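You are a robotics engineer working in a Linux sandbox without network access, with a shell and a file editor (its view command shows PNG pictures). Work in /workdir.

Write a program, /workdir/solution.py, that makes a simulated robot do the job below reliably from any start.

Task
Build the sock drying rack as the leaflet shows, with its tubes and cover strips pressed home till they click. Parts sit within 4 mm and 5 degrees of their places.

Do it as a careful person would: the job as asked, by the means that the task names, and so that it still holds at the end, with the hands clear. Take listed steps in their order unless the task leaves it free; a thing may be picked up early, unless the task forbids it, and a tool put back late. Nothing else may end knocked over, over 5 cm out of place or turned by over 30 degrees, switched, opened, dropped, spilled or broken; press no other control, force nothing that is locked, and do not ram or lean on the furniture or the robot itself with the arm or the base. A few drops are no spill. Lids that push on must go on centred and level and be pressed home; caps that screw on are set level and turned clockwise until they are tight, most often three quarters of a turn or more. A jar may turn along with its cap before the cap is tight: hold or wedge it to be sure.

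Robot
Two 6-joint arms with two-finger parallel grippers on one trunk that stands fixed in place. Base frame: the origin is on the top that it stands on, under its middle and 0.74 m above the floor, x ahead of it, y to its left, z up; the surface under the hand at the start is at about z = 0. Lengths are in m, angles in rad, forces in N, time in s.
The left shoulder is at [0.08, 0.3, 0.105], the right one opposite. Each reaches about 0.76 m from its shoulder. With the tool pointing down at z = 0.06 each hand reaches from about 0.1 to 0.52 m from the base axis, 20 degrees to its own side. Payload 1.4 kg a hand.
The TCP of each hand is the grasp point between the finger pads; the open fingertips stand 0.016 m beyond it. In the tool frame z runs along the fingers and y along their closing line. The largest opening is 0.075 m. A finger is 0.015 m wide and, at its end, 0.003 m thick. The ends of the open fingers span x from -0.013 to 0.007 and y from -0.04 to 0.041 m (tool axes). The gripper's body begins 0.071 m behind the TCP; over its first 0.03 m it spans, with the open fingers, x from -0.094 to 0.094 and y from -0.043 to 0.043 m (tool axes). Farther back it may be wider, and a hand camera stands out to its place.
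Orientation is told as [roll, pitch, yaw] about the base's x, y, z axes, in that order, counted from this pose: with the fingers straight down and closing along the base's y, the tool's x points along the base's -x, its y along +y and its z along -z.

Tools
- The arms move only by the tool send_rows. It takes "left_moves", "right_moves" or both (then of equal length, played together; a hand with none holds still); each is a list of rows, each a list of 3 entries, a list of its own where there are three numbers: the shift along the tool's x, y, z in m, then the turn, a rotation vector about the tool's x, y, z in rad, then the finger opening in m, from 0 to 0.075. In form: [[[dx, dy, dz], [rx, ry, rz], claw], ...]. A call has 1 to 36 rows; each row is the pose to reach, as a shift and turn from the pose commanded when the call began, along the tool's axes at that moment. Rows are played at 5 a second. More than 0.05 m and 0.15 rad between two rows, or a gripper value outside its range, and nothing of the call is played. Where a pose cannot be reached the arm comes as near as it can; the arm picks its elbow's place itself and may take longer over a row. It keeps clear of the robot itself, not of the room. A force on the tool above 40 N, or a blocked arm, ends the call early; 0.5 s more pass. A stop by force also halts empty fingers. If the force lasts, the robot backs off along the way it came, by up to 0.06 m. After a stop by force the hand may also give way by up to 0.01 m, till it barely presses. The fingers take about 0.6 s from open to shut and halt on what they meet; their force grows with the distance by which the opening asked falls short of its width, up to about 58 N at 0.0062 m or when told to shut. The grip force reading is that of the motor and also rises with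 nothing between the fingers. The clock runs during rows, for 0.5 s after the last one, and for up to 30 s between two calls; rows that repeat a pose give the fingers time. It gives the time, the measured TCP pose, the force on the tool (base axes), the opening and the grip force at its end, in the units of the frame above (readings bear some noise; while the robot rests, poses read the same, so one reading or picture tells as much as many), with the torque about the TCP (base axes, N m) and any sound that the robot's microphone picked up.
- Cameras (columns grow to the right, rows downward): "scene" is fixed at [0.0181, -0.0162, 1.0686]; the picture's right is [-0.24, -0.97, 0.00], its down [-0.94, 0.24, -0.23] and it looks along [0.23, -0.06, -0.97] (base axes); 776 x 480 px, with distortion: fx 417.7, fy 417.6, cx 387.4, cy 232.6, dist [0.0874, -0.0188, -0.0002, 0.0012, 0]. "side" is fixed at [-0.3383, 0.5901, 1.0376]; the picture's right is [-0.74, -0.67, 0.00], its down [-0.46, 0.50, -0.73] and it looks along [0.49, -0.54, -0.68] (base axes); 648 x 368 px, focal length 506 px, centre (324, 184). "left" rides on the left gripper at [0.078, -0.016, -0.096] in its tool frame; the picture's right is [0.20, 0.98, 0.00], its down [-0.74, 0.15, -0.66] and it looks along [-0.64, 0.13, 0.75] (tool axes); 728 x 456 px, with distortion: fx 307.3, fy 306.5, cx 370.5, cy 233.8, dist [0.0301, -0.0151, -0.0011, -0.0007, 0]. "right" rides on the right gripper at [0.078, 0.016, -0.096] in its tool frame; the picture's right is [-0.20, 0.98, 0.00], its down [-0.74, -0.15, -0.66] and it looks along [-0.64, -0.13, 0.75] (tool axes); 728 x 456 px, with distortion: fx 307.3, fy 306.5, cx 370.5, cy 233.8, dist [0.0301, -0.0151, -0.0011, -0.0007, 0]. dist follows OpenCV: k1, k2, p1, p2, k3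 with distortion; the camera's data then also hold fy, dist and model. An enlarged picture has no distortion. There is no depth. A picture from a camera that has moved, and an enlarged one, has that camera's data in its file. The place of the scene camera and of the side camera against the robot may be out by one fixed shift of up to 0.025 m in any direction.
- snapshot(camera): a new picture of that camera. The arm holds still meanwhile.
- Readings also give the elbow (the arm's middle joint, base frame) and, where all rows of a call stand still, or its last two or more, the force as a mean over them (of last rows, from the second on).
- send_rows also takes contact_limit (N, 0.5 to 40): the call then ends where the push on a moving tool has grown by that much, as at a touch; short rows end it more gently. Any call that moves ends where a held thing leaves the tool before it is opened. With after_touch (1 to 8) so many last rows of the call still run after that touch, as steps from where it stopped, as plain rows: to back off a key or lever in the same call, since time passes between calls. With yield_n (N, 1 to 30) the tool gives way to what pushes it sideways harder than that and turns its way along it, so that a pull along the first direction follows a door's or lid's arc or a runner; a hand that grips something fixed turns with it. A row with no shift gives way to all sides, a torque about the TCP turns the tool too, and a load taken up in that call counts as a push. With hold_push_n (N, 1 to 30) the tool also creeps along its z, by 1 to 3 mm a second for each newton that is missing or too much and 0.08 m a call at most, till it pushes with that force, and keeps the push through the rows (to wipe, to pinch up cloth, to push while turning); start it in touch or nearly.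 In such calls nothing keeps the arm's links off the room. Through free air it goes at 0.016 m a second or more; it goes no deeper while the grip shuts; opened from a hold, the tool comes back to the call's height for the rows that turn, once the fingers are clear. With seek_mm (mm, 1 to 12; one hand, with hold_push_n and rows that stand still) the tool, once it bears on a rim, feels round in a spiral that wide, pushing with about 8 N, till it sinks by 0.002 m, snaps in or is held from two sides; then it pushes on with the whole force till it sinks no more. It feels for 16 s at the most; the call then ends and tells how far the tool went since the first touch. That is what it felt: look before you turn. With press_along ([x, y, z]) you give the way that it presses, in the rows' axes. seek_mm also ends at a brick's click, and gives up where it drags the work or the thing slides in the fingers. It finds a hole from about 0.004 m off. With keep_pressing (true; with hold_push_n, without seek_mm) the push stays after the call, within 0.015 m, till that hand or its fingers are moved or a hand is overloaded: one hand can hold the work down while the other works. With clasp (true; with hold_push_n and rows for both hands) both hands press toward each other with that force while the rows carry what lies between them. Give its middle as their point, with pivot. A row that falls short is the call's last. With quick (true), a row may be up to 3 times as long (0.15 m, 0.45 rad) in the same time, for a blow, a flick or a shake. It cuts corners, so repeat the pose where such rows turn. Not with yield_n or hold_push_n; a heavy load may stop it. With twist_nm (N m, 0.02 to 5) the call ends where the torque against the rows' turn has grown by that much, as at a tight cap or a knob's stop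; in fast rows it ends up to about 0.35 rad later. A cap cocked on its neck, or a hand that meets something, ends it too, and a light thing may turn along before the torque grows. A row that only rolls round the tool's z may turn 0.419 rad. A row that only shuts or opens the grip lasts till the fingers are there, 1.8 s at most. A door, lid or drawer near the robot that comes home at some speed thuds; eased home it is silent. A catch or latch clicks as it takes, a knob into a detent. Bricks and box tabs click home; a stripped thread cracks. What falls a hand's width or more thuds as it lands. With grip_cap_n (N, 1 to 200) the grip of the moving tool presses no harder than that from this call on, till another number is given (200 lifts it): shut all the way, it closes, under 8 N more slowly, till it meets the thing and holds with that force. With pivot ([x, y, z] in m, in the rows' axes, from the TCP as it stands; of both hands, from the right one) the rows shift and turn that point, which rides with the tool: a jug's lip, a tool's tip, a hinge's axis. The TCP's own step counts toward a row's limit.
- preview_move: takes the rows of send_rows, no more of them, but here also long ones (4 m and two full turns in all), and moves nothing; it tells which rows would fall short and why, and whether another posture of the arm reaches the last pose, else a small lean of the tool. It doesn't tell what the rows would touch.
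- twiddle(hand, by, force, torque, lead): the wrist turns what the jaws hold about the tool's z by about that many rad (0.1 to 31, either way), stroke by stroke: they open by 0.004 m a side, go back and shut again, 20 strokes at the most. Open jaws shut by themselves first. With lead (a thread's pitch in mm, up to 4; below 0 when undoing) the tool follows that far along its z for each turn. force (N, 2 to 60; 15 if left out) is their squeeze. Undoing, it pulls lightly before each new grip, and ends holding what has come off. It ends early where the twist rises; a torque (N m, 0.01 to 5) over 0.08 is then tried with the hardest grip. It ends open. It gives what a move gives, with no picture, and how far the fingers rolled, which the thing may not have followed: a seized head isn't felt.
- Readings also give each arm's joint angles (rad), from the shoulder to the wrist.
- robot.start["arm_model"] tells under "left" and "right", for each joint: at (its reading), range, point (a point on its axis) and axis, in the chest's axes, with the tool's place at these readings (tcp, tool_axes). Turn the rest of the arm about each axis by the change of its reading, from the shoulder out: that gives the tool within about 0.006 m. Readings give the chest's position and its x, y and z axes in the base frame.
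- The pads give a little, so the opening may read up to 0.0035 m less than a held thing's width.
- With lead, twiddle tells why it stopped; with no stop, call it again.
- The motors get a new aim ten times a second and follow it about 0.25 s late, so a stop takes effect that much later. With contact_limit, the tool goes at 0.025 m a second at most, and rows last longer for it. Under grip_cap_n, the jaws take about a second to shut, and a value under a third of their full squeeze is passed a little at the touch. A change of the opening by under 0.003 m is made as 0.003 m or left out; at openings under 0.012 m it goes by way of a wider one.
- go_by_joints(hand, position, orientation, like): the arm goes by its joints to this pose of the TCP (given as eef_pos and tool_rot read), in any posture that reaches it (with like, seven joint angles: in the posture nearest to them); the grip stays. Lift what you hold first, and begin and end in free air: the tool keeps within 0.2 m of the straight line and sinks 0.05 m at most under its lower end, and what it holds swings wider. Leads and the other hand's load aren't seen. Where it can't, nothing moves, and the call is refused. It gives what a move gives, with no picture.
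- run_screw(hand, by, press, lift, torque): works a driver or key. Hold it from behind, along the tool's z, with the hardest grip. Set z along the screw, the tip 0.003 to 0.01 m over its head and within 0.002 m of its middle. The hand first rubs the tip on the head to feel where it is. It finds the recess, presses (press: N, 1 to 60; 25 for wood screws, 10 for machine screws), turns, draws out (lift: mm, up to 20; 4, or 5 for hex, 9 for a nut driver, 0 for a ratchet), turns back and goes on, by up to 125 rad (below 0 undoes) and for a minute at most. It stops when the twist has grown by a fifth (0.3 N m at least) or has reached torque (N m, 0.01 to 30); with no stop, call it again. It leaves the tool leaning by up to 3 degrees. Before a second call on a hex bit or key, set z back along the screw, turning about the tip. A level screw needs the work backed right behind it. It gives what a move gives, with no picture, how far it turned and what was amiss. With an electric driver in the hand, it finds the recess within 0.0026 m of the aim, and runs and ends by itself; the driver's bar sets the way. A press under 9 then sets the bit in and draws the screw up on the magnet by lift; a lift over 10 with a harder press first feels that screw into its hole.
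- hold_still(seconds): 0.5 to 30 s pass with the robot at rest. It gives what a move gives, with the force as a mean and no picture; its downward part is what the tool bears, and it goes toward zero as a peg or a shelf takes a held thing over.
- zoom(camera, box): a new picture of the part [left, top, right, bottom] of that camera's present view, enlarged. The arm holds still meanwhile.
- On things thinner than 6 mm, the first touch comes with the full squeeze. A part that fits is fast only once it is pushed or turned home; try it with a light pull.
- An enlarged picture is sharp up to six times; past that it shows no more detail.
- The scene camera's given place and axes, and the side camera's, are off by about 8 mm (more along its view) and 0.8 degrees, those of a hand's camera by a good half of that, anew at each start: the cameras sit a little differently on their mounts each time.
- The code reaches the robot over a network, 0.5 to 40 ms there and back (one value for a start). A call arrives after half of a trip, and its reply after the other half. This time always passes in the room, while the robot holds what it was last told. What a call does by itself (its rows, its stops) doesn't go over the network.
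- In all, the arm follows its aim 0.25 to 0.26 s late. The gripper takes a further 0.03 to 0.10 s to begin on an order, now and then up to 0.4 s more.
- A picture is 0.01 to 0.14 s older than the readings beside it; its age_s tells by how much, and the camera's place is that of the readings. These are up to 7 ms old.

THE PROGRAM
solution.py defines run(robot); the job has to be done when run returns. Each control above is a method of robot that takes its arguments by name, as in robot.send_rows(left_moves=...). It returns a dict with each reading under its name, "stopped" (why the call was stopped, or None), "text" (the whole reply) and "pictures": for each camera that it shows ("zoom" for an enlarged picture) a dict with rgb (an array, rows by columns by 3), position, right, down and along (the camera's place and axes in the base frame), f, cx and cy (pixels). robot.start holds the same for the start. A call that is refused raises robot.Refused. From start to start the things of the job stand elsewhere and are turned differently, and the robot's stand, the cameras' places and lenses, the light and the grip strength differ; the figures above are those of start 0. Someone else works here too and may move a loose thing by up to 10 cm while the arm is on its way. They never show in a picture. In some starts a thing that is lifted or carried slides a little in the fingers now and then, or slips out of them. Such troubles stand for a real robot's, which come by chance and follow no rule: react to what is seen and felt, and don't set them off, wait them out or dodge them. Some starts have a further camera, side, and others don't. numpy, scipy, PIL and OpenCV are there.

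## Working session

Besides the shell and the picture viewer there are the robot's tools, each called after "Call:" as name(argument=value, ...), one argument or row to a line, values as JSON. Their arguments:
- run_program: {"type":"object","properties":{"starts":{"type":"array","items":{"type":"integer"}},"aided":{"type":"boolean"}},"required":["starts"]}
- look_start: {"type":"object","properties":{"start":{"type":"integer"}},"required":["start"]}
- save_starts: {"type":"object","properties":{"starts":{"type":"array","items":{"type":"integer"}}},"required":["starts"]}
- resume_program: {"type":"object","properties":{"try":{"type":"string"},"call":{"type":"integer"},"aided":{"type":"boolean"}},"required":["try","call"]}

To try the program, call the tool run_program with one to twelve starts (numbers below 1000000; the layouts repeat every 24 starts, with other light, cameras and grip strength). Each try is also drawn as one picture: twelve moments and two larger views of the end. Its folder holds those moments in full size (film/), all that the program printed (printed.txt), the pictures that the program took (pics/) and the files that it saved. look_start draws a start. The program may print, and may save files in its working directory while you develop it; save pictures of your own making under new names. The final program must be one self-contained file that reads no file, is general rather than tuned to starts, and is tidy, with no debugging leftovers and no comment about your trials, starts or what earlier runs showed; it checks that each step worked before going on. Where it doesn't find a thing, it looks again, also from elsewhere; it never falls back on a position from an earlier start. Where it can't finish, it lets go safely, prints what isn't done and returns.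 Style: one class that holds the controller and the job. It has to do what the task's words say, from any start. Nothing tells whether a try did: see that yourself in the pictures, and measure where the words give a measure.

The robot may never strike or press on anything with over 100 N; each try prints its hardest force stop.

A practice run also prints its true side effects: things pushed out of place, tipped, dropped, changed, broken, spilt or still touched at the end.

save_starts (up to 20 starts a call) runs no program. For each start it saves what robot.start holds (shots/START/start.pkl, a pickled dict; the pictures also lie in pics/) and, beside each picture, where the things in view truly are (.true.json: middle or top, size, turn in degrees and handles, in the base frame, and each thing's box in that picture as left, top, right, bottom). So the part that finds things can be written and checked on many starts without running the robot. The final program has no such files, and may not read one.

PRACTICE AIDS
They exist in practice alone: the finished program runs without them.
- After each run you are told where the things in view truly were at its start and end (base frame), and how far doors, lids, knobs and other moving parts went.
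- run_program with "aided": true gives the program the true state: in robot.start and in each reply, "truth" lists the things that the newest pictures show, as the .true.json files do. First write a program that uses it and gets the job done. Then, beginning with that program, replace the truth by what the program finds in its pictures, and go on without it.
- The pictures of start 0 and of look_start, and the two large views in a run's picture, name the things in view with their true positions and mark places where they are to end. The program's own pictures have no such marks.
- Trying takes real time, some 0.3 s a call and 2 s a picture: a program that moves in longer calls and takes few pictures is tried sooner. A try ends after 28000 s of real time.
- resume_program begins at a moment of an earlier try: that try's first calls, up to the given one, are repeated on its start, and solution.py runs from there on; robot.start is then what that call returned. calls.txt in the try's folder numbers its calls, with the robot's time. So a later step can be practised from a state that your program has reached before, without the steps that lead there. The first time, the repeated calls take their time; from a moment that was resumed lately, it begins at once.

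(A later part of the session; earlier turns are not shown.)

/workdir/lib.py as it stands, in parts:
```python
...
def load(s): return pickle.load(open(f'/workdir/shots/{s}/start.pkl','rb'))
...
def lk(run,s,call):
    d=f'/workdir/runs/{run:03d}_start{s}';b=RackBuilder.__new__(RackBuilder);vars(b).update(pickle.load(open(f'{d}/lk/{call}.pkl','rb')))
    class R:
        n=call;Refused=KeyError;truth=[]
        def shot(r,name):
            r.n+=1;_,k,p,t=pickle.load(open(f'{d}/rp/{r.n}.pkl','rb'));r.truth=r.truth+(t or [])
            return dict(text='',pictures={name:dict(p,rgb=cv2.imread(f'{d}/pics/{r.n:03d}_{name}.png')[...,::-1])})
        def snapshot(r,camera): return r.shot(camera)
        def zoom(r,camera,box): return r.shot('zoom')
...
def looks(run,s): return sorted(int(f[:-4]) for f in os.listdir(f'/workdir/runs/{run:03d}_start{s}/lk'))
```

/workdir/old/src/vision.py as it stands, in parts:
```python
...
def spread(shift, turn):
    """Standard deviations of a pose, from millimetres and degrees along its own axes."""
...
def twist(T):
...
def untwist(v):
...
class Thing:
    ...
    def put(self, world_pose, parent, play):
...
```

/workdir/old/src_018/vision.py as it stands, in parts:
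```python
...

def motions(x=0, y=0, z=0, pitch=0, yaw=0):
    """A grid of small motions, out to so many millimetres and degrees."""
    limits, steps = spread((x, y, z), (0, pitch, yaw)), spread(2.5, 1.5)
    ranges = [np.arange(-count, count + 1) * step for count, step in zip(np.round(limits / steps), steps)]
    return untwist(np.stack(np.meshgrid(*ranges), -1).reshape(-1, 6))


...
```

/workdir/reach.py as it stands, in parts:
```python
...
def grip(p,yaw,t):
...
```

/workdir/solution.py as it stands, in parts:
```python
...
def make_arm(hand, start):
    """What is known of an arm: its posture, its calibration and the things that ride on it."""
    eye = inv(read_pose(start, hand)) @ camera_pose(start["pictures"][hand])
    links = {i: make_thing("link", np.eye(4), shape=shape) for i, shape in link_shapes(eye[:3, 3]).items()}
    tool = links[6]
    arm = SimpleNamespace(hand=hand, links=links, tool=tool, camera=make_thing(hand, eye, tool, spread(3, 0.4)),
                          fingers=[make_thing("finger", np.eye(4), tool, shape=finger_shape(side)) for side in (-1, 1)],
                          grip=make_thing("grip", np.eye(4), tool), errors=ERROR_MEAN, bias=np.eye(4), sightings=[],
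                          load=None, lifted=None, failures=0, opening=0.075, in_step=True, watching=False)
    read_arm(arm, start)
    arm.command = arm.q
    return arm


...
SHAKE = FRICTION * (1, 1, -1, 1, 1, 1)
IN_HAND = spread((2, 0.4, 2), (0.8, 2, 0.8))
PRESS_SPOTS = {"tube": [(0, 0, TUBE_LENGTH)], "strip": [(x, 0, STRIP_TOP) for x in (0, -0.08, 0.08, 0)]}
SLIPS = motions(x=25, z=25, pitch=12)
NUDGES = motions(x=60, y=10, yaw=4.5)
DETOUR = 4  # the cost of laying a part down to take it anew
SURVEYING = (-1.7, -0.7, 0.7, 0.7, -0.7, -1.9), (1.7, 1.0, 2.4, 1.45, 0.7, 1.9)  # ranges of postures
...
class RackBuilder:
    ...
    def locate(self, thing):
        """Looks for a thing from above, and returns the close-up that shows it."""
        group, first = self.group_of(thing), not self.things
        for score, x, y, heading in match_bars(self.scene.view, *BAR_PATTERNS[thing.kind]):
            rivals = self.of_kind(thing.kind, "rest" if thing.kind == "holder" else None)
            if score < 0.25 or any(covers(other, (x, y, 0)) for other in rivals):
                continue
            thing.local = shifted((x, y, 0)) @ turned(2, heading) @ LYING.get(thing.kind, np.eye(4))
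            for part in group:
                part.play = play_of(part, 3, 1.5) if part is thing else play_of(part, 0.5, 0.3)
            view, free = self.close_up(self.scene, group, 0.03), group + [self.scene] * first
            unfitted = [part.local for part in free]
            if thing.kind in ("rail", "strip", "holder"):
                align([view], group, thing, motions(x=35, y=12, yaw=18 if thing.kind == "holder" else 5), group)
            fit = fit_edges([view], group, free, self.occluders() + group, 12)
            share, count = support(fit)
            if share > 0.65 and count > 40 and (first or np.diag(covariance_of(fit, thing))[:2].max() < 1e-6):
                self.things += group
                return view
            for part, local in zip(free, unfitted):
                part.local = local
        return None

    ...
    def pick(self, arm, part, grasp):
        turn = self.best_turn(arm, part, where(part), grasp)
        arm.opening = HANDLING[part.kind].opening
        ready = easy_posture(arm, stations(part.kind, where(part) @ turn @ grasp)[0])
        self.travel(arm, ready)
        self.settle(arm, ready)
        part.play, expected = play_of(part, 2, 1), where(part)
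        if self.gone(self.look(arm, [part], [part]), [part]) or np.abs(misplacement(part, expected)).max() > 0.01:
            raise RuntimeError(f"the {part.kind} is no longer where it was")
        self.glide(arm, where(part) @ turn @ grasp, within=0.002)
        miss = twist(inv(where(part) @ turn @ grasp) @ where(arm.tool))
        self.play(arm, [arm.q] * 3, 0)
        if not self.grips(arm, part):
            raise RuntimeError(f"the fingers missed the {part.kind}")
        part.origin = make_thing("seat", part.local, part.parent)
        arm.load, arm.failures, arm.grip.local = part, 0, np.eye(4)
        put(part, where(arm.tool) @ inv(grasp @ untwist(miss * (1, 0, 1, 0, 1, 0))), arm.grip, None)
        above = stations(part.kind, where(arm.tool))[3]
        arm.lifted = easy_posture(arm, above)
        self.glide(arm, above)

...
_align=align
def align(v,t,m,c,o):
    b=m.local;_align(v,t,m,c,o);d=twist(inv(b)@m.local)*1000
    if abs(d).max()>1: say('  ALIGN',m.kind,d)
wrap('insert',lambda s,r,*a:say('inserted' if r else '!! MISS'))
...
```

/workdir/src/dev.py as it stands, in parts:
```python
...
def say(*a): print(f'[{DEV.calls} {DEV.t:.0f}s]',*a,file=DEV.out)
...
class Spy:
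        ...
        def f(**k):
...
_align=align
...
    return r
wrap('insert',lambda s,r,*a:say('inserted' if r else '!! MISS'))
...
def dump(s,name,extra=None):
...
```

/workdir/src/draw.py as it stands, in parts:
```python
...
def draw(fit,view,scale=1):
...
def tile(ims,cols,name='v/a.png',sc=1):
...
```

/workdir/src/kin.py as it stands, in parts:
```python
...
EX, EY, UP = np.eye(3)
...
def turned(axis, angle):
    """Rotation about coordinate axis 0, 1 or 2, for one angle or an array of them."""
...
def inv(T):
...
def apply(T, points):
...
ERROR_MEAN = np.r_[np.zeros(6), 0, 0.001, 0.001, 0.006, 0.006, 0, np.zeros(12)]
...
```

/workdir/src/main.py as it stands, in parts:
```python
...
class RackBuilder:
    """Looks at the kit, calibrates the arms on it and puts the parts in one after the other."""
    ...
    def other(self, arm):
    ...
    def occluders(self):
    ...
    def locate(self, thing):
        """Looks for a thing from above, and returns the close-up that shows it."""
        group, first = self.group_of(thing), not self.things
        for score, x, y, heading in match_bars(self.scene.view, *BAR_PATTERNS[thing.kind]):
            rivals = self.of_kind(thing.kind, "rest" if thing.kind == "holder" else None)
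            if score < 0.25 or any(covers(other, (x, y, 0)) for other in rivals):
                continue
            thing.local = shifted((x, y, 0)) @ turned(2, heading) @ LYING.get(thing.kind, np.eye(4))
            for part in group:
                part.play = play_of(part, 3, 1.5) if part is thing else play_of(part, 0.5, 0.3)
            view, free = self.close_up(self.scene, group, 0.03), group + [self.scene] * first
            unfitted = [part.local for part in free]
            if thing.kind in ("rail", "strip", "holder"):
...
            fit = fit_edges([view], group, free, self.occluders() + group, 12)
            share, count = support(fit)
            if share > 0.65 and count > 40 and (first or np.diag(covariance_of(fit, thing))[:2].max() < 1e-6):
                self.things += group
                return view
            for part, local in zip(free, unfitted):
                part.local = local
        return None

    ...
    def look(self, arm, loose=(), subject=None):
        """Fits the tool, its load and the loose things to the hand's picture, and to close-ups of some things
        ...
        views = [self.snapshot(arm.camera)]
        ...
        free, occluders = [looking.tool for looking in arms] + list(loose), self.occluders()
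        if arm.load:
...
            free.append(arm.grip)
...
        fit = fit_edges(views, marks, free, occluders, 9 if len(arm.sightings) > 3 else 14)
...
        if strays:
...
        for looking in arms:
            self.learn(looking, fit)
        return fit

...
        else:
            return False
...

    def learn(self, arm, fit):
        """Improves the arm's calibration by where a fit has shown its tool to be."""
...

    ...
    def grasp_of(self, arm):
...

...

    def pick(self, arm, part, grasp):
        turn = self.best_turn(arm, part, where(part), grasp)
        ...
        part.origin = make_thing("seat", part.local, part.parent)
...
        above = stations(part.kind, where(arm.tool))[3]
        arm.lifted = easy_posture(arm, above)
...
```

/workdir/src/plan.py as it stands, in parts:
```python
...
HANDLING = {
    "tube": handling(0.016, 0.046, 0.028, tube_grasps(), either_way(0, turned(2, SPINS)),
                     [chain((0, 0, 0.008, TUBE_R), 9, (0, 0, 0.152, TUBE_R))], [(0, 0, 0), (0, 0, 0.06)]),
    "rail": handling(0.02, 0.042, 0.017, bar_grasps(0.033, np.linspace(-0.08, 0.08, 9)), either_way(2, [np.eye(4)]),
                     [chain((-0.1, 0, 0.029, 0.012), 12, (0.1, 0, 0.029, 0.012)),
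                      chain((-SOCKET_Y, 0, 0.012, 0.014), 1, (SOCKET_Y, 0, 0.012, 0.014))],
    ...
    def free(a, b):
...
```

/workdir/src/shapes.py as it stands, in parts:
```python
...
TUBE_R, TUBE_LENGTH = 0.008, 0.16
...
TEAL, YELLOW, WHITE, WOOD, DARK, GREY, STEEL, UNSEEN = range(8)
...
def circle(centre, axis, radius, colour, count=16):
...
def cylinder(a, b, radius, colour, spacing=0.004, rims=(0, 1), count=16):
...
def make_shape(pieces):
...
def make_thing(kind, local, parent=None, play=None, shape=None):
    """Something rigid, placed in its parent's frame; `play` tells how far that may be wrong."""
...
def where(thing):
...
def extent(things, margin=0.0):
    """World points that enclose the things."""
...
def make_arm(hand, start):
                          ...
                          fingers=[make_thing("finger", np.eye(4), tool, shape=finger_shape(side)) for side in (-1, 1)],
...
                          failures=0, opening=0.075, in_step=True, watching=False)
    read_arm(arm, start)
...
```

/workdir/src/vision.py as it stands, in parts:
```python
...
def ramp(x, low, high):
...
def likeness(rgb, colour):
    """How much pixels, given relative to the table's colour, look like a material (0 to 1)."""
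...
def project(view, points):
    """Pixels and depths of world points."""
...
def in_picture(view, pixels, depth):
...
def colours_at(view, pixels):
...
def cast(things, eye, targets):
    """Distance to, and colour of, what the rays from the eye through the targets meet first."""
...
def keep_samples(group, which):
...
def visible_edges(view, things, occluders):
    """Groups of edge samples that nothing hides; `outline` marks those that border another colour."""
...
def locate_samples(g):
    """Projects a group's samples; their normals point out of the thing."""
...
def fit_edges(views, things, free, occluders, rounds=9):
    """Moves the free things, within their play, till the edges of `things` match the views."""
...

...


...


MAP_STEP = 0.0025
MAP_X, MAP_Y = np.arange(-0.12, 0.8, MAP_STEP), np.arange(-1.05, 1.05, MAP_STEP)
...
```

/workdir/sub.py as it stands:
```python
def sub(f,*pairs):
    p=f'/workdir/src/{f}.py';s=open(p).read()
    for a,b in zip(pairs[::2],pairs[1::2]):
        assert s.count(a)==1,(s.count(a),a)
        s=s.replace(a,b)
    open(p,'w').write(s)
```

View /workdir/v/a.png

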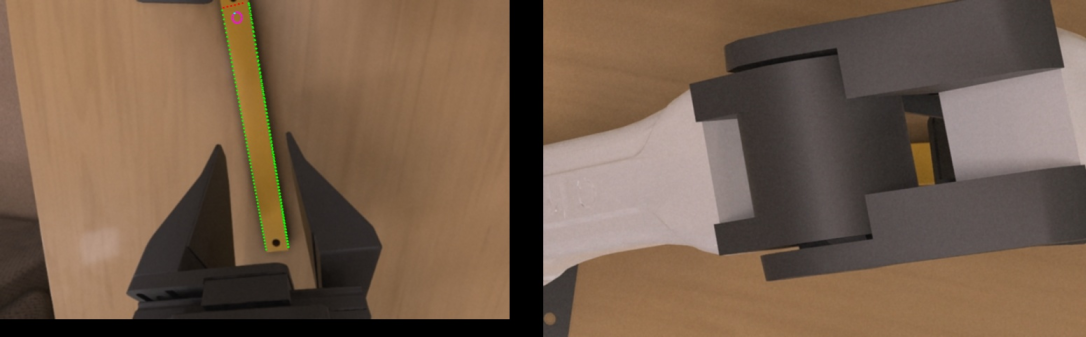

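```bash
cd /workdir && cat > e1.py <<'E'
from sub import sub
s=open('src/vision.py').read()
a=s.index('def motions(');b=s.index('MAP_STEP = ')
s=s[:a]+'''def depth_map(view, things, cell):
    """The depth of the nearest of the things in and around each square of `cell` pixels."""
    pixels = np.float32(np.mgrid[:view.size[0]:cell, :view.size[1]:cell].T + cell / 2)
    rays = cv2.undistortPoints(((pixels - view.centre) / view.focal).reshape(-1, 1, 2), np.eye(3), view.lens)
    rays, camera = np.c_[rays[:, 0], np.ones(len(rays))], where(view.camera)
    depth = cast(things, camera[:3, 3], apply(camera, rays))[0] / np.linalg.norm(rays, axis=1)
    return cv2.erode(np.minimum(depth, 9).reshape(pixels.shape[:2]), np.ones((3, 3)))


def align(views, things, mover, occluders, step, x=0, y=0, z=0, pitch=0, yaw=0):
    """Gives `mover` that motion, out to so many millimetres and degrees, which lays the most of the things'
    outline on borders of their colour. Tells whether any was clearly better than none."""
    steps = spread(step, 0.6 * step)
    counts = np.round(spread((x, y, z), (0, pitch, yaw)) / steps)
    grid = np.stack(np.meshgrid(*[np.arange(-count, count + 1) for count in counts]), -1).reshape(-1, 6) * steps
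    moves = where(mover) @ untwist(grid) @ inv(where(mover))
    score = -2.5 * grid.any(1) - np.linalg.norm(grid / spread(20, 10), axis=1)
    for view in views:
        ahead = depth_map(view, [thing for thing in occluders if thing not in things], 4)
        for g in (keep_samples(g, g.outline) for g in visible_edges(view, things, things) if g.outline.any()):
            sides = apply(where(g.thing), g.points + np.multiply.outer((-0.8, 0.8), g.across) * steps[0])
            pixels, depth = project(view, sides @ moves[:, :3, :3].transpose(0, 2, 1) + moves[:, None, :3, 3])
            cells = np.clip(pixels, 0, view.size - 1).astype(int) // 4
            shown = in_picture(view, pixels, depth) & (depth < ahead[cells[..., 1], cells[..., 0]] + 0.004)
            inner, outer = np.split(colours_at(view, pixels), 2, axis=1)
            contrast = np.sum((inner - outer) ** 2, 2) / (0.3 + (inner + outer).mean(2) / 2) ** 2
            evidence = likeness(inner, g.colours[0]) * contrast / (contrast + 0.02)
            score += np.sum((evidence - 0.3) * shown[:, :len(g.points)], 1)
    mover.local = mover.local @ untwist(grid[score.argmax()])
    return grid[score.argmax()].any()


'''+s[b:]
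open('src/vision.py','w').write(s)
sub('main','''SLIPS = motions(x=25, z=25, pitch=12)
NUDGES = motions(x=60, y=10, yaw=4.5)
''','',
'''align([view], group, thing, motions(x=35, y=12, yaw=18 if thing.kind == "holder" else 5), group)''',
'''align([view], group, thing, self.occluders(), 2.5, x=35, y=12, yaw=18 if thing.kind == "holder" else 5)''',
'''        if arm.load:
            arm.grip.local, arm.grip.play = np.eye(4), IN_HAND
            free.append(arm.grip)
        for thing in loose:
            if thing.kind in ("rail", "strip") and not thing.seat:
                align(views, [thing], thing, NUDGES, occluders)
        fit = fit_edges(views, marks, free, occluders, 9 if len(arm.sightings) > 3 else 14)
        for looking in arms:
''','''        if arm.load:
            arm.grip.local = arm.held_at
            free.append(arm.grip)
        believed = [thing.local for thing in free]
        fit = fit_edges(views, marks, free, occluders, 9 if len(arm.sightings) > 3 else 14)
        strays = [thing for thing in free if self.has_strayed(views, arm, thing)]
        if strays:
            for thing, local in zip(free, believed):
                thing.local = thing.local if thing in strays else local
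            arm.held_at = arm.grip.local
            fit = fit_edges(views, marks, free, occluders)
        for looking in arms:
''',
'''    def learn(self, arm, fit):''','''    def has_strayed(self, views, arm, thing):
        """Searches farther than a fit reaches, for a part that has slid in the fingers or on the table."""
        if thing is arm.grip:
            parts, across = [arm.load], {"z": 12, "pitch": 15}
        elif thing.kind in ("rail", "strip") and not thing.seat:
            parts, across = [thing], {"y": 12, "yaw": 5}
        else:
            return False
        return any([align(views, parts, thing, self.occluders(), 1, **limits) for limits in (across, {"x": 40})])

    def learn(self, arm, fit):''',
'''        arm.load, arm.failures, arm.grip.local = part, 0, np.eye(4)
        put(part, where(arm.tool) @ inv(grasp @ untwist(miss * (1, 0, 1, 0, 1, 0))), arm.grip, None)
''','''        self.take_hold(arm, part, grasp @ untwist(miss * (1, 0, 1, 0, 1, 0)))
''',
'''    def pick(self, arm, part, grasp):''','''    def take_hold(self, arm, part, grasp):
        """Notes that the part rides on the grip, a frame at the TCP whose x runs along the part."""
        x, _, z = np.ptp(HANDLING[part.kind].ends, axis=0) @ grasp[:3, :3]
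        arm.load, arm.failures = part, 0
        arm.held_at = arm.grip.local = turned(1, np.arctan2(-z, x))
        put(part, where(arm.tool) @ inv(grasp), arm.grip, None)

    def pick(self, arm, part, grasp):''',
'IN_HAND = spread((2, 0.4, 2), (0.8, 2, 0.8))\n','')
sub('shapes','grip=make_thing("grip", np.eye(4), tool), errors=ERROR_MEAN, bias=np.eye(4), sightings=[],\n                          load=None, lifted=None,',
'grip=make_thing("grip", np.eye(4), tool, spread((2, 0.4, 2), (0.8, 2, 0.8))),\n                          errors=ERROR_MEAN, bias=np.eye(4), sightings=[], load=None, held_at=None, lifted=None,\n                         ')
sub('dev','''def align(v,t,m,c,o):
    b=m.local;_align(v,t,m,c,o);d=twist(inv(b)@m.local)*1000
    if abs(d).max()>1: say('  ALIGN',m.kind,d)''','''def align(v,t,m,*a,**k):
    b=m.local;r=_align(v,t,m,*a,**k);d=twist(inv(b)@m.local)*1000
    if r: say('  ALIGN',m.kind,t[0].kind,d)
    return r''')
E
PYTHONPATH=. python3 e1.py && cat > t20.py <<'E'
# offline in-hand test: t20.py RUN STARTS perturb every
from lib import *
NAMES={'rack base':('base',.017),'notched rail':('rail',.0235),'cover strip':('strip',.005),'drying rod':('rod',0),'upright tube':('tube',.08)}
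def mid(t): return apply(where(t),[0,0,dict(NAMES.values())[t.kind]])
def err(t,truth):
    c=[x['centre'] for x in truth if NAMES.get(x['name'],'?')[0]==t.kind]
    return min((mid(t)-x for x in c),key=np.linalg.norm)*1000 if c else np.full(3,np.nan)
if __name__=='__main__':
  run=int(sys.argv[1]);pert=float(sys.argv[3]);every=int(sys.argv[4]);rng=np.random.default_rng(1);stat={};t0=time.time();n=0
  for s in map(int,sys.argv[2].split(',')):
    off=np.zeros(3)
    for c in looks(run,s)[::every]:
        b=lk(run,s,c);arm,loose,subject=b.extra
        if not arm.load or (len(sys.argv)>5 and arm.load.kind not in sys.argv[5]): continue
        if run<19:
            arm.grip.local=np.eye(4);arm.grip.play=spread((2,.4,2),(.8,2,.8));b.take_hold(arm,arm.load,b.grasp_of(arm))
        d=pert*rng.uniform(-1,1,6)*spread((28,0,6),(0,9,0));arm.held_at=h=arm.held_at@untwist(d)
        b.look(arm,loose,subject);n+=1
        e=err(b.base,b.robot.truth);off=off if np.isnan(e[0]) else e
        e=err(arm.load,b.robot.truth)-off;moved=np.abs(twist(inv(h)@arm.held_at)).max()>1e-9
        bad=np.linalg.norm(e)>3.5;k=stat.setdefault(arm.load.kind,[0,0,0]);k[0]+=1;k[1]+=int(moved);k[2]+=int(bad)
        if bad or (moved and not pert): print(s,c,arm.load.kind,'W' if b.other(arm).watching else '-','d',d[[0,2,4]]*1000,'moved',twist(inv(h)@arm.held_at)[[0,2,4]]*1000,'err',e)
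  print(stat,(time.time()-t0)/n)
E
(python3 t20.py 18 13,5 0 2 > v/o1.txt 2>&1 &  python3 t20.py 18 1,11,20 0 2 > v/o2.txt 2>&1; wait); cat v/o1.txt v/o2.txt | sed -E 's/ +/ /g; s/d \[[^]]*\] //'
```

```text
[ WARN:0@0.743] global loadsave.cpp:275 findDecoder imread_('/workdir/runs/018_start13/pics/064_left.png'): can't open/read file: check file path/integrity
Traceback (most recent call last):
 File "/workdir/t20.py", line 18, in <module>
 b.look(arm,loose,subject);n+=1
 ~~~~~~^^^^^^^^^^^^^^^^^^^
 File "/workdir/src/main.py", line 264, in look
 views = [self.snapshot(arm.camera)]
 ~~~~~~~~~~~~~^^^^^^^^^^^^
 File "/workdir/src/main.py", line 163, in snapshot
 camera.view = make_view(self.hear(self.robot.snapshot(camera=camera.kind))["pictures"][camera.kind], camera)
 ~~~~~~~~~~~~~~~~~~~^^^^^^^^^^^^^^^^^^^^
 File "/workdir/lib.py", line 17, in snapshot
 def snapshot(r,camera): return r.shot(camera)
 ~~~~~~^^^^^^^^
 File "/workdir/lib.py", line 16, in shot
 return dict(text='',pictures={name:dict(p,rgb=cv2.imread(f'{d}/pics/{r.n:03d}_{name}.png')[...,::-1])})
 ~~~~~~~~~~~~~~~~~~~~~~~~~~~~~~~~~~~~~~~~~~~~^^^^^^^^^^
TypeError: 'NoneType' object is not subscriptable
[ WARN:0@0.743] global loadsave.cpp:275 findDecoder imread_('/workdir/runs/018_start1/pics/069_left.png'): can't open/read file: check file path/integrity
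Traceback (most recent call last):
 File "/workdir/t20.py", line 18, in <module>
 b.look(arm,loose,subject);n+=1
 ~~~~~~^^^^^^^^^^^^^^^^^^^
 File "/workdir/src/main.py", line 264, in look
 views = [self.snapshot(arm.camera)]
 ~~~~~~~~~~~~~^^^^^^^^^^^^
 File "/workdir/src/main.py", line 163, in snapshot
 camera.view = make_view(self.hear(self.robot.snapshot(camera=camera.kind))["pictures"][camera.kind], camera)
 ~~~~~~~~~~~~~~~~~~~^^^^^^^^^^^^^^^^^^^^
 File "/workdir/lib.py", line 17, in snapshot
 def snapshot(r,camera): return r.shot(camera)
 ~~~~~~^^^^^^^^
 File "/workdir/lib.py", line 16, in shot
 return dict(text='',pictures={name:dict(p,rgb=cv2.imread(f'{d}/pics/{r.n:03d}_{name}.png')[...,::-1])})
 ~~~~~~~~~~~~~~~~~~~~~~~~~~~~~~~~~~~~~~~~~~~~^^^^^^^^^^
TypeError: 'NoneType' object is not subscriptable
```

```bash
cd /workdir && ls runs/018_start13/; ls runs/018_start13/pics | wc -l; ls runs/018_start13/pics | tr '\n' ' ' | cut -c1-900; echo; ls runs/018_start13/rp | wc -l; ls runs/018_start13/rp | sort -n | head -40 | tr '\n' ' '
```

```text
calls.txt
film
film.png
fits
lk
log.txt
pics
printed.txt
rp
solution.py
st
868
000_left.json 000_left.png 000_right.json 000_right.png 000_scene.json 000_scene.png 000_side.json 000_side.png 010_scene.json 010_scene.png 011_zoom.json 011_zoom.png 012_zoom.json 012_zoom.png 013_zoom.json 013_zoom.png 014_zoom.json 014_zoom.png 015_zoom.json 015_zoom.png 016_zoom.json 016_zoom.png 018_zoom.json 018_zoom.png 022_left.json 022_left.png 026_left.json 026_left.png 029_left.json 029_left.png 033_left.json 033_left.png 035_left.json 035_left.png 042_right.json 042_right.png 046_right.json 046_right.png 051_right.json 051_right.png 053_right.json 053_right.png 057_right.json 057_right.png 061_scene.json 061_scene.png 062_zoom.json 062_zoom.png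 067_left.json 067_left.png 068_zoom.json 068_zoom.png 078_left.json 078_left.png 079_zoom.json 079_zoom.png 080_zoom.json 080_zoom.png 083_left.json 083_left.png 084_zoom.json 084_zoom.png 085_zoom.json 085_zoom.png 087_left.json 087_

430
7.pkl 8.pkl 9.pkl 10.pkl 11.pkl 12.pkl 13.pkl 14.pkl 17.pkl 20.pkl 22.pkl 25.pkl 27.pkl 32.pkl 35.pkl 38.pkl 40.pkl 43.pkl 46.pkl 47.pkl 51.pkl 52.pkl 60.pkl 61.pkl 62.pkl 64.pkl 65.pkl 66.pkl 68.pkl 69.pkl 70.pkl 74.pkl 75.pkl 76.pkl 87.pkl 88.pkl 92.pkl 93.pkl 103.pkl 104.pkl 
```

```bash
cd /workdir && python3 - <<'E'
s=open('lib.py').read()
s=s.replace("    class R:\n","    pic=dict(zip(sorted(int(f[:-4]) for f in os.listdir(d+'/rp')),sorted((f for f in os.listdir(d+'/pics') if f.endswith('png') and not f.startswith('000')),key=lambda f:int(f.split('_')[0]))))\n    class R:\n").replace("{d}/pics/{r.n:03d}_{name}.png","{d}/pics/{pic[r.n]}")
s="import os;os.environ['OPENBLAS_NUM_THREADS']='1'\n"+s
open('lib.py','w').write(s)
E
(python3 t20.py 18 13,5 0 2 > v/o1.txt 2>&1 &  python3 t20.py 18 1,11,20 0 2 > v/o2.txt 2>&1; wait); cat v/o1.txt v/o2.txt | sed -E 's/ +/ /g; s/ d \[[^]]*\] / /'
```

```text
Traceback (most recent call last):
 File "/workdir/t20.py", line 18, in <module>
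 b.look(arm,loose,subject);n+=1
 ~~~~~~^^^^^^^^^^^^^^^^^^^
 File "/workdir/src/main.py", line 277, in look
 strays = [thing for thing in free if self.has_strayed(views, arm, thing)]
 ~~~~~~~~~~~~~~~~^^^^^^^^^^^^^^^^^^^
 File "/workdir/src/main.py", line 295, in has_strayed
 return any([align(views, parts, thing, self.occluders(), 1, **limits) for limits in (across, {"x": 40})])
 ~~~~~^^^^^^^^^^^^^^^^^^^^^^^^^^^^^^^^^^^^^^^^^^^^^^^^^^^^
 File "/workdir/src/vision.py", line 244, in align
 pixels, depth = project(view, sides @ moves[:, :3, :3].transpose(0, 2, 1) + moves[:, None, :3, 3])
 ~~~~~~^~~~~~~~~~~~~~~~~~~~~~~~~~~~~~~~~~~~~
ValueError: operands could not be broadcast together with remapped shapes [original->remapped]: (2,110,3)->(2,newaxis,newaxis) (1275,3,3)->(1275,newaxis,newaxis) and requested shape (110,3)
Traceback (most recent call last):
 File "/workdir/t20.py", line 18, in <module>
 b.look(arm,loose,subject);n+=1
 ~~~~~~^^^^^^^^^^^^^^^^^^^
 File "/workdir/src/main.py", line 277, in look
 strays = [thing for thing in free if self.has_strayed(views, arm, thing)]
 ~~~~~~~~~~~~~~~~^^^^^^^^^^^^^^^^^^^
 File "/workdir/src/main.py", line 295, in has_strayed
 return any([align(views, parts, thing, self.occluders(), 1, **limits) for limits in (across, {"x": 40})])
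 ~~~~~^^^^^^^^^^^^^^^^^^^^^^^^^^^^^^^^^^^^^^^^^^^^^^^^^^^^
 File "/workdir/src/vision.py", line 244, in align
 pixels, depth = project(view, sides @ moves[:, :3, :3].transpose(0, 2, 1) + moves[:, None, :3, 3])
 ~~~~~~^~~~~~~~~~~~~~~~~~~~~~~~~~~~~~~~~~~~~
ValueError: operands could not be broadcast together with remapped shapes [original->remapped]: (2,109,3)->(2,newaxis,newaxis) (1275,3,3)->(1275,newaxis,newaxis) and requested shape (109,3)
```

```bash
cd /workdir && PYTHONPATH=. python3 - <<'E'
from sub import sub
sub('vision','''            sides = apply(where(g.thing), g.points + np.multiply.outer((-0.8, 0.8), g.across) * steps[0])
''','''            sides = apply(where(g.thing), np.vstack([g.points + side * steps[0] * g.across for side in (-0.8, 0.8)]))
''')
E
(python3 t20.py 18 13,5 0 2 > v/o1.txt 2>&1 &  python3 t20.py 18 1,11,20 0 2 > v/o2.txt 2>&1; wait); tail -qn 40 v/o1.txt v/o2.txt | sed -E 's/ +/ /g; s/ d \[[^]]*\] / /'
```

```text
13 359 rail W moved [ 3.23 -0.02 29.83] err [-0.15 -0.86 3.86]
13 691 strip W moved [ 0.04 1.17 -3.83] err [ 0.51 0.06 -0.72]
13 701 strip W moved [-0.5 0.01 -4.1 ] err [ 0.33 0.15 -0.79]
13 762 strip - moved [ 9.48 -0.71 4.73] err [ 0.35 0.03 -0.38]
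13 768 strip - moved [10.27 -1.02 7.02] err [ 0.51 0.44 -0.71]
13 774 strip - moved [10.23 -1.1 7.66] err [ 0.54 0.06 -0.29]
13 784 strip - moved [ 9.63 -1.08 2.53] err [0.5 0.12 0.46]
13 790 strip - moved [10.28 -1.13 3.77] err [-0.14 0.29 -1.15]
13 796 strip - moved [10.33 -1.11 3.6 ] err [ 0.51 0.36 -0.66]
13 806 strip - moved [10.17 -1.02 -3.76] err [ 0.12 0.25 -0.62]
13 812 strip - moved [10.51 -1.2 -5.84] err [-0.09 1.03 -1.08]
13 822 strip - moved [11.84 -0.84 -4.91] err [ 0.36 -0.05 -1.19]
13 840 strip - moved [ 10.14 -1.03 -27.3 ] err [ 0.3 0.23 -0.27]
13 846 strip - moved [ 10.52 -1.15 -24.72] err [ 0.41 0.46 -1.2 ]
13 856 strip - moved [ 10.26 -1.08 -33.56] err [ 0.55 0.3 -0.8 ]
13 862 strip - moved [ 10.57 -1.02 -34.87] err [-0.04 0.41 -1.33]
13 872 strip - moved [ 7.74 -0.78 -30.42] err [ 0.92 0.26 -0.93]
13 878 strip - moved [ 10.11 -0.93 -42.51] err [-0.08 0.38 -0.49]
13 884 strip - moved [ 9.43 -0.94 -42.98] err [ 0.63 0.37 -0.51]
5 192 tube W moved [ 0.15 -3.68 55.39] err [ 4.57 -1.66 -0.01]
5 603 strip W moved [ -2.75 -1.86 -11.52] err [1.77 0.17 0.61]
5 627 strip W moved [-1.05 -2.38 -3.62] err [ 1.05 1.05 -0.21]
5 694 strip W moved [-13.94 -0.86 4.45] err [ 0.86 0.62 -0.26]
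5 702 strip W moved [-14.6 1.69 -4.09] err [ 0.08 0.09 -0.14]
5 710 strip W moved [-13.85 1.55 -3.59] err [ 0.88 -0.12 -1.03]
5 722 strip W moved [-13.82 -0.62 18.57] err [-0.01 -0.68 -1.27]
5 730 strip W moved [-14.22 0.23 0.15] err [ 0.63 -0.01 -1.18]
5 738 strip W moved [-13.95 1.18 1.17] err [ 0.97 -0.16 -1.22]
5 749 strip W moved [-14.58 0.06 3.54] err [ 0.08 -0.32 -0.4 ]
5 761 strip W moved [-14.45 0.22 5.91] err [ 0.67 0.04 -1.05]
5 785 strip W moved [-14.23 -0.5 13.14] err [ 0.39 -0.4 -0.8 ]
5 797 strip W moved [-14.24 -0.71 14.04] err [ 1.05 -0.21 -1.21]
5 805 strip W moved [-14.57 -0.35 17.35] err [ 0.51 0.12 -0.5 ]
5 817 strip W moved [-14.7 -0.57 19.58] err [ 1.34 -0.43 -0.37]
5 825 strip W moved [-14. -0.25 19.73] err [ 1.33 -0.44 -0.65]
5 833 strip W moved [-14.33 -0.3 19.8 ] err [ 1.07 0.13 -0.03]
5 841 strip W moved [-14.65 -0.36 19.4 ] err [ 0.89 -0.57 -0.28]
5 868 strip W moved [-14.32 0.69 23.06] err [ 0.91 -0.68 -0.34]
5 878 strip W moved [-14.25 0.17 19.95] err [ 0.72 -1.34 -1.23]
{'tube': [25, 9, 14], 'rail': [13, 2, 2], 'rod': [25, 0, 0], 'strip': [47, 37, 0]} 1.2856751615350897
1 68 tube W moved [-8.24 -0.33 13.11] err [ 0.17 1.06 -7.5 ]
1 78 tube W moved [ 22.75 -7.46 120.55] err [ 3.5 -3.83 24.85]
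1 155 tube W moved [-3.58 -0.56 -9.13] err [-0.45 3.46 -2.82]
1 163 tube W moved [0. 0. 0.] err [-1.39 4.14 -2.19]
1 212 tube W moved [0.98 1.16 5.53] err [ 0.95 -0.95 0.89]
1 550 strip W moved [-0.49 -0.29 3.55] err [ 1.6 -0.65 -0.43]
1 558 strip W moved [-0.68 -0.32 1.63] err [ 1.46 -0.49 -0.35]
1 624 strip W moved [-1.79 0.36 2.77] err [ 2.03 -0.94 -0.21]
1 632 strip W moved [-1.89 0.5 1.2 ] err [ 1.82 -0.48 -0.47]
1 640 strip W moved [-1.95 0.51 0.75] err [ 1.72 -1.01 -0.85]
11 77 tube W moved [-11.57 0.1 -7.08] err [ -0.02 -1.56 -10.35]
11 135 tube W moved [ -0.12 -7.76 202.82] err [ 5.95 0.2 -0. ]
11 631 rod W moved [ -0.16 1.79 -30.4 ] err [-1.26 1.57 3.47]
11 649 rod W moved [ -1.87 -0.75 -69.25] err [0.5 0.94 0.47]
11 733 rod W moved [-1.23 -0.15 21.79] err [0.34 0.76 2.19]
11 764 strip W moved [-2.64 0.16 9.65] err [1.29 1.21 0.34]
11 772 strip W moved [-2.62 0.13 9.66] err [1.41 1.14 0. ]
11 829 strip W moved [-6.37 -1.12 29.46] err [ 1.61 -0.99 -0.55]
11 839 strip W moved [-7.14 -1.41 18.06] err [ 1.97 -0.58 -0.94]
20 73 tube W moved [-8.42 -0.59 16.75] err [-0.79 -0.6 -8.03]
20 121 tube W moved [-13.01 -0.3 12.67] err [ 1.02 0.45 -13.85]
20 199 tube W moved [-7.87 -0.76 15.02] err [-1.68 0.36 -7.44]
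20 207 tube W moved [-12.76 -0.65 15.62] err [ -1.56 0.55 -12.07]
20 315 rod W moved [-2.92 0.54 -4.76] err [-0.24 0.28 0.23]
20 448 rod W moved [ 1. -3.12 -27.93] err [ 0.17 -1.19 -0.06]
20 628 strip W moved [-0.39 1.01 -5.69] err [0.6 0.36 0.56]
{'tube': [27, 10, 10], 'rail': [12, 0, 0], 'rod': [45, 5, 1], 'strip': [17, 10, 0]} 1.2069136246596233
```

```bash
cd /workdir && cat > t21.py <<'E'
from t20 import *
ims=[]
RackBuilder.has_strayed=lambda *a:False
for a in sys.argv[1:]:
    run,s,c=map(int,a.split(':'));b=lk(run,s,c);arm,loose,subject=b.extra
    if run<19: arm.grip.local=np.eye(4);arm.grip.play=spread((2,.4,2),(.8,2,.8));b.take_hold(arm,arm.load,b.grasp_of(arm))
    f=b.look(arm,loose,subject);f.groups=[g for g in f.groups if g.thing is arm.load]
    for v in (f.views+f.views)[:3]:
        px=np.clip(project(v,extent([arm.load],.012))[0],0,v.size-1);m=(px.min(0)+px.max(0))/2;h=max(np.ptp(px,axis=0).max()/2,30)
        im=draw(f,v,2);k=330/(4*h);ims.append(cv2.warpAffine(cv2.GaussianBlur(im,(0,0),max(.3/k,.1)),np.array([[k,0,165-2*m[0]*k],[0,k,165-2*m[1]*k]]),(330,330)))
n=len(ims)//3;tile([ims[3*i+j] for j in range(3) for i in range(n)],n)
E
python3 t21.py 18:1:68 18:1:78 18:11:77 18:11:135 18:20:121
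```

```text
(no output)
```

View /workdir/v/a.png

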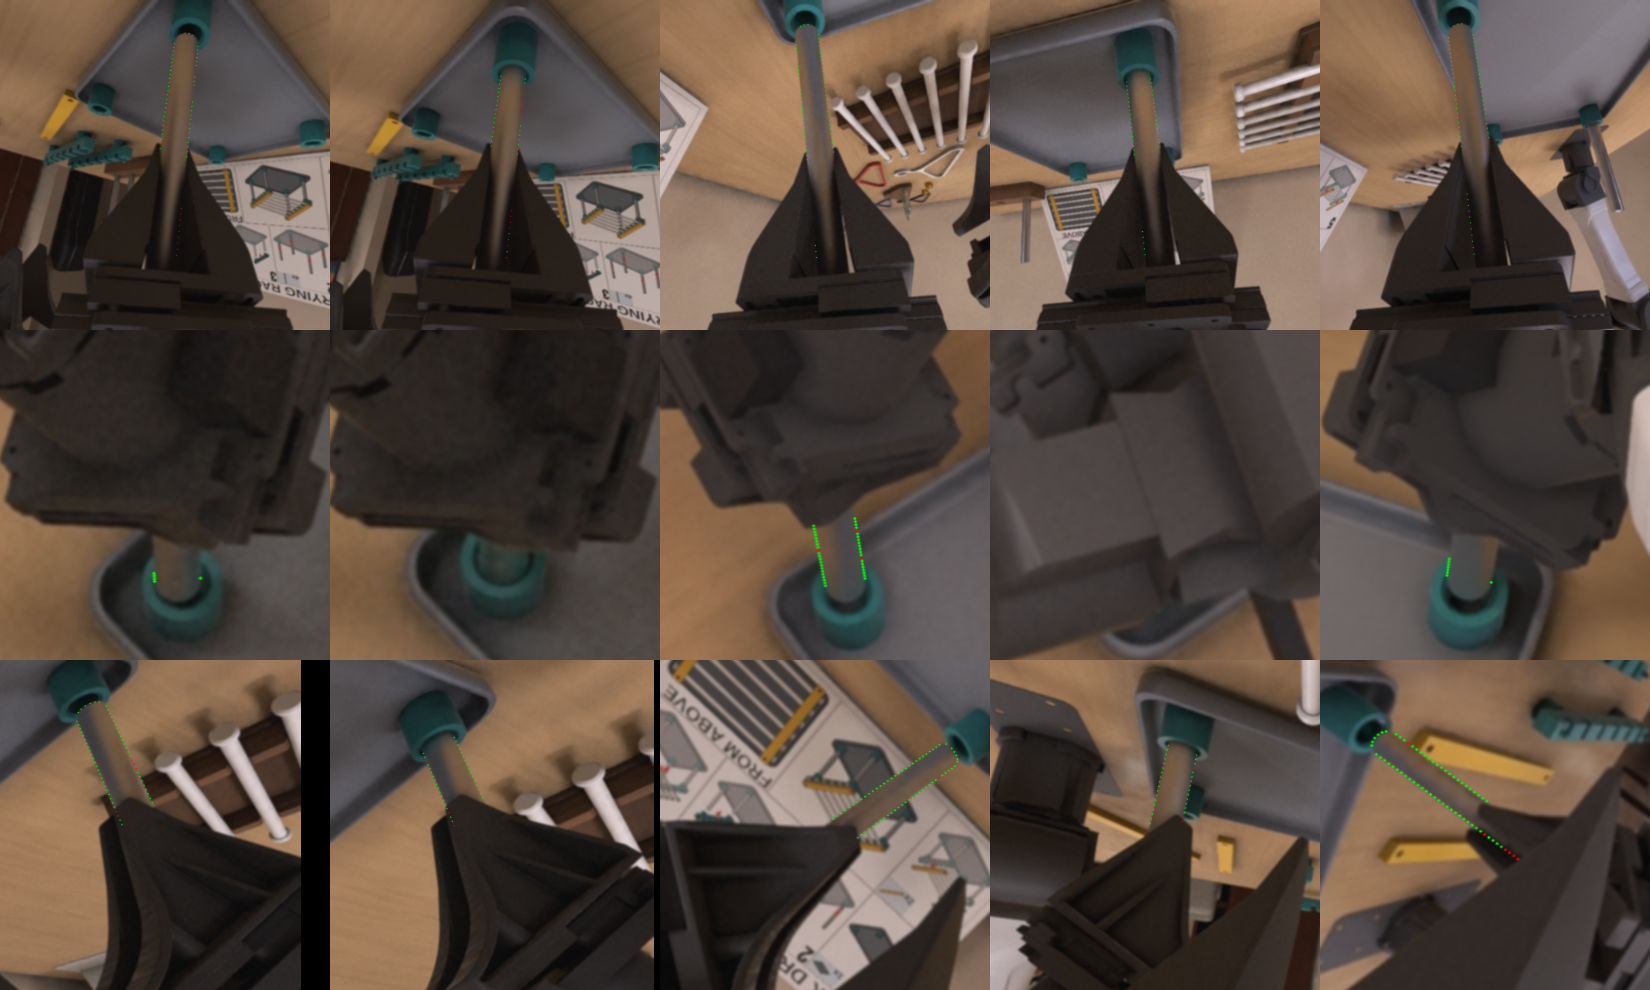

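```bash
cd /workdir; cat > t22.py <<'E'
# cache colour profiles along the tube's outline for axial offsets
from t20 import *
RackBuilder.has_strayed=lambda *a:False
run=int(sys.argv[1]);D=[]
for s in map(int,sys.argv[2].split(',')):
    off=np.zeros(3)
    for c in looks(run,s):
        b=lk(run,s,c);arm,loose,subject=b.extra
        if not arm.load or arm.load.kind!='tube': continue
        if run<19: arm.grip.local=np.eye(4);arm.grip.play=spread((2,.4,2),(.8,2,.8));b.take_hold(arm,arm.load,b.grasp_of(arm))
        f=b.look(arm,loose,subject);t=arm.load
        e=err(b.base,b.robot.truth);off=off if np.isnan(e[0]) else e
        e=err(t,b.robot.truth)-off;ztrue=mid(t)[2]*1000-e[2]
        if ztrue<115 and not (s==13 and 178<c<200): continue
        ax=where(arm.grip)[:3,0];ax=ax*np.sign(ax[2]);X=np.arange(-40,41)*1e-3;V=[]
        t.shape=make_shape(cylinder((0,0,.0015),(0,0,TUBE_LENGTH-.0015),TUBE_R,STEEL,.003,rims=())+sum((circle((0,0,z),UP,TUBE_R-.0012,STEEL,32) for z in(0,TUBE_LENGTH)),[]))
        for view in f.views:
            ahead=depth_map(view,[o for o in b.occluders() if o is not t],4)
            for g in visible_edges(view,[t],[t]):
                keep_samples(g,g.outline)
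                if not len(g.points): continue
                locate_samples(g)
                px,dp=project(view,g.world+X[:,None,None]*ax);cells=np.clip(px,0,view.size-1).astype(int)//4
                shown=in_picture(view,px,dp)&(dp<ahead[cells[...,1],cells[...,0]]+.004)
                prof=np.array([colours_at(view,px+k*g.normals*(1e-3*view.focal[0]/dp)[...,None]) for k in (-2.4,-1.6,-.8,0,.8,1.6,2.4)])
                V.append(dict(cam=view.camera.kind,shown=shown,prof=prof,end=np.abs(g.tangents[:,2])<.5))
        D.append(dict(s=s,c=c,true=-e[2],z=ztrue,V=V))
pickle.dump(D,open(sys.argv[3],'wb'));print(len(D))
E
(python3 t22.py 18 13,5 v/d1.pkl & python3 t22.py 18 1,11,20 v/d2.pkl; wait); cat > t23.py <<'E'
from lib import *
import glob
D=sum((pickle.load(open(f,'rb')) for f in glob.glob('v/d?.pkl')),[]);X=np.arange(-40,41)
def curve(d,k=1,c0=.02,base=.3,pen=1,wend=1,side=1,dark=0):
    sc=0
    for v in d['V']:
        p=v['prof'];i,o=p[3-k],p[3+k]
        con=np.sum((i-o)**2,2)/(.3+(i+o).mean(2)/2)**2
        like=1-np.maximum(likeness(p[1],TEAL),likeness(p[1],YELLOW)) if pen>=0 else 1
        if dark: like=like*ramp(p[1][...,1],.15,.3)
        ev=like*con/(con+c0)-base-max(pen,0)*(1-like)
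        sc=sc+np.sum(ev*v['shown']*np.where(v['end'],wend,side),1)
    return sc
def margins(**k):
    m=[]
    for d in D:
        c=curve(d,**k);near=np.abs(X-d['true'])<=3.5;m.append(c[near].max()-c[np.abs(X-d['true'])>5].max())
    return np.array(m)
if __name__=='__main__':
  R=[]
  for k,c0,base,pen,side in itertools.product((1,2),(.005,.02,.06),(.15,.3),(-1,0,1),(0,.3,1)):
    m=margins(k=k,c0=c0,base=base,pen=pen,side=side);R.append(((m<0).sum()+.5*(m<2.5).sum()+2*(m<-2.5).sum(),k,c0,base,pen,side,(m<-2.5).sum(),(m<0).sum(),(m<2.5).sum(),np.median(m).round(1)))
  print(len(D));[print(*r) for r in sorted(R)[:14]]
E
python3 t23.py
```

```text
26
42
68
8.5 2 0.005 0.3 0 0 1 1 11 9.1
8.5 2 0.005 0.3 1 0 1 1 11 9.6
8.5 2 0.02 0.15 1 0 1 2 9 12.4
8.5 2 0.06 0.15 0 0 1 3 7 11.2
8.5 2 0.06 0.15 1 0 1 3 7 11.8
9.0 2 0.005 0.15 0 0 1 2 10 9.4
9.0 2 0.005 0.15 1 0 1 2 10 9.8
9.0 2 0.02 0.15 0 0 1 2 10 12.1
9.0 2 0.02 0.3 0 0 1 2 10 10.9
9.0 2 0.02 0.3 1 0 1 2 10 10.9
9.5 1 0.02 0.3 1 0.3 2 3 5 12.5
9.5 2 0.06 0.3 1 0.3 2 3 5 11.5
10.0 1 0.02 0.15 1 0 2 3 6 12.9
10.0 1 0.02 0.3 0 0.3 2 3 6 10.6
```

```bash
cd /workdir; python3 - <<'E'
from t23 import *
for k in (dict(k=1,c0=.02,base=.3,pen=1,side=.3),dict(k=1,c0=.02,base=.2,pen=0,side=.1),dict(k=2,c0=.02,base=.2,pen=0,side=.1)):
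    m=margins(**k);print(k,np.sort(m).round(0)[:30])
    for d,x in zip(D,m):
        c=curve(d,**k)
        if x<2.5 or abs(d['true'])>5: print('  ',d['s'],d['c'],'z %.0f true %.1f margin %.1f best %d gain over 0: %.1f'%(d['z'],d['true'],x,X[c.argmax()],c.max()-c[39:42].max()),[(v['cam'][0],int(v['shown'][40][v['end']].sum())) for v in d['V']])
E
```

```text
{'k': 1, 'c0': 0.02, 'base': 0.3, 'pen': 1, 'side': 0.3} [-8. -7. -1.  0.  1.  3.  3.  3.  3.  5.  6.  6.  7.  7.  7.  7.  8.  8.  8.  8.  9.  9.  9. 10. 10. 10. 11. 11. 12. 12.]
   11 65 z 157 true 0.2 margin 0.3 best 0 gain over 0: 0.0 [('r', 6), ('s', 0), ('l', 16)]
   13 180 z 135 true -23.4 margin -8.5 best 0 gain over 0: 0.0 [('r', 0), ('s', 14)]
   13 183 z 102 true -23.9 margin -6.6 best 0 gain over 0: 0.0 [('r', 0), ('s', 13)]
   13 186 z 90 true -24.7 margin 1.0 best -24 gain over 0: 9.0 [('r', 0), ('s', 15)]
   13 193 z 87 true -25.2 margin 2.9 best -27 gain over 0: 6.5 [('r', 0), ('s', 13)]
   13 196 z 110 true -26.1 margin -0.8 best -33 gain over 0: 6.0 [('r', 0), ('s', 15)]
   13 199 z 87 true -25.7 margin 3.1 best -26 gain over 0: 7.1 [('r', 0), ('s', 14)]
   13 245 z 121 true -24.8 margin 3.0 best -26 gain over 0: 10.2 [('r', 0), ('s', 14)]
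{'k': 1, 'c0': 0.02, 'base': 0.2, 'pen': 0, 'side': 0.1} [-7. -6. -1.  1.  1.  2.  3.  3.  3.  5.  5.  5.  5.  5.  5.  5.  6.  6.  6.  6.  7.  7.  7.  7.  8.  8.  9.  9.  9.  9.]
   11 65 z 157 true 0.2 margin 1.0 best 0 gain over 0: 0.0 [('r', 6), ('s', 0), ('l', 16)]
   20 195 z 162 true -0.4 margin 1.6 best 0 gain over 0: 0.0 [('r', 7), ('s', 0), ('l', 1)]
   13 180 z 135 true -23.4 margin -6.1 best 0 gain over 0: 0.0 [('r', 0), ('s', 14)]
   13 183 z 102 true -23.9 margin -6.8 best 5 gain over 0: 0.4 [('r', 0), ('s', 13)]
   13 186 z 90 true -24.7 margin 1.1 best -24 gain over 0: 9.5 [('r', 0), ('s', 15)]
   13 193 z 87 true -25.2 margin 2.8 best -27 gain over 0: 6.7 [('r', 0), ('s', 13)]
   13 196 z 110 true -26.1 margin -0.7 best -33 gain over 0: 6.7 [('r', 0), ('s', 15)]
   13 199 z 87 true -25.7 margin 3.0 best -26 gain over 0: 7.8 [('r', 0), ('s', 14)]
   13 245 z 121 true -24.8 margin 2.5 best -26 gain over 0: 11.2 [('r', 0), ('s', 14)]
{'k': 2, 'c0': 0.02, 'base': 0.2, 'pen': 0, 'side': 0.1} [-6. -2.  0.  1.  1.  1.  1.  2.  2.  2.  3.  3.  4.  5.  5.  5.  5.  5.  5.  6.  6.  7.  7.  7.  7.  7.  8.  8.  9.  9.]
   11 65 z 157 true 0.2 margin 0.2 best 0 gain over 0: 0.0 [('r', 6), ('s', 0), ('l', 16)]
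   11 209 z 152 true 0.4 margin 1.4 best -4 gain over 0: 0.3 [('r', 0), ('s', 0), ('l', 17)]
   20 195 z 162 true -0.4 margin 1.3 best 0 gain over 0: 0.0 [('r', 7), ('s', 0), ('l', 1)]
   13 180 z 135 true -23.4 margin -2.2 best 0 gain over 0: 0.0 [('r', 0), ('s', 14)]
   13 183 z 102 true -23.9 margin -5.9 best 6 gain over 0: 0.6 [('r', 0), ('s', 13)]
   13 186 z 90 true -24.7 margin 2.1 best -27 gain over 0: 8.1 [('r', 0), ('s', 15)]
   13 193 z 87 true -25.2 margin 2.3 best -26 gain over 0: 6.3 [('r', 0), ('s', 13)]
   13 196 z 110 true -26.1 margin 1.3 best -29 gain over 0: 9.6 [('r', 0), ('s', 15)]
   13 199 z 87 true -25.7 margin 2.1 best -26 gain over 0: 6.2 [('r', 0), ('s', 14)]
   13 245 z 121 true -24.8 margin 1.4 best -26 gain over 0: 8.5 [('r', 0), ('s', 14)]
```

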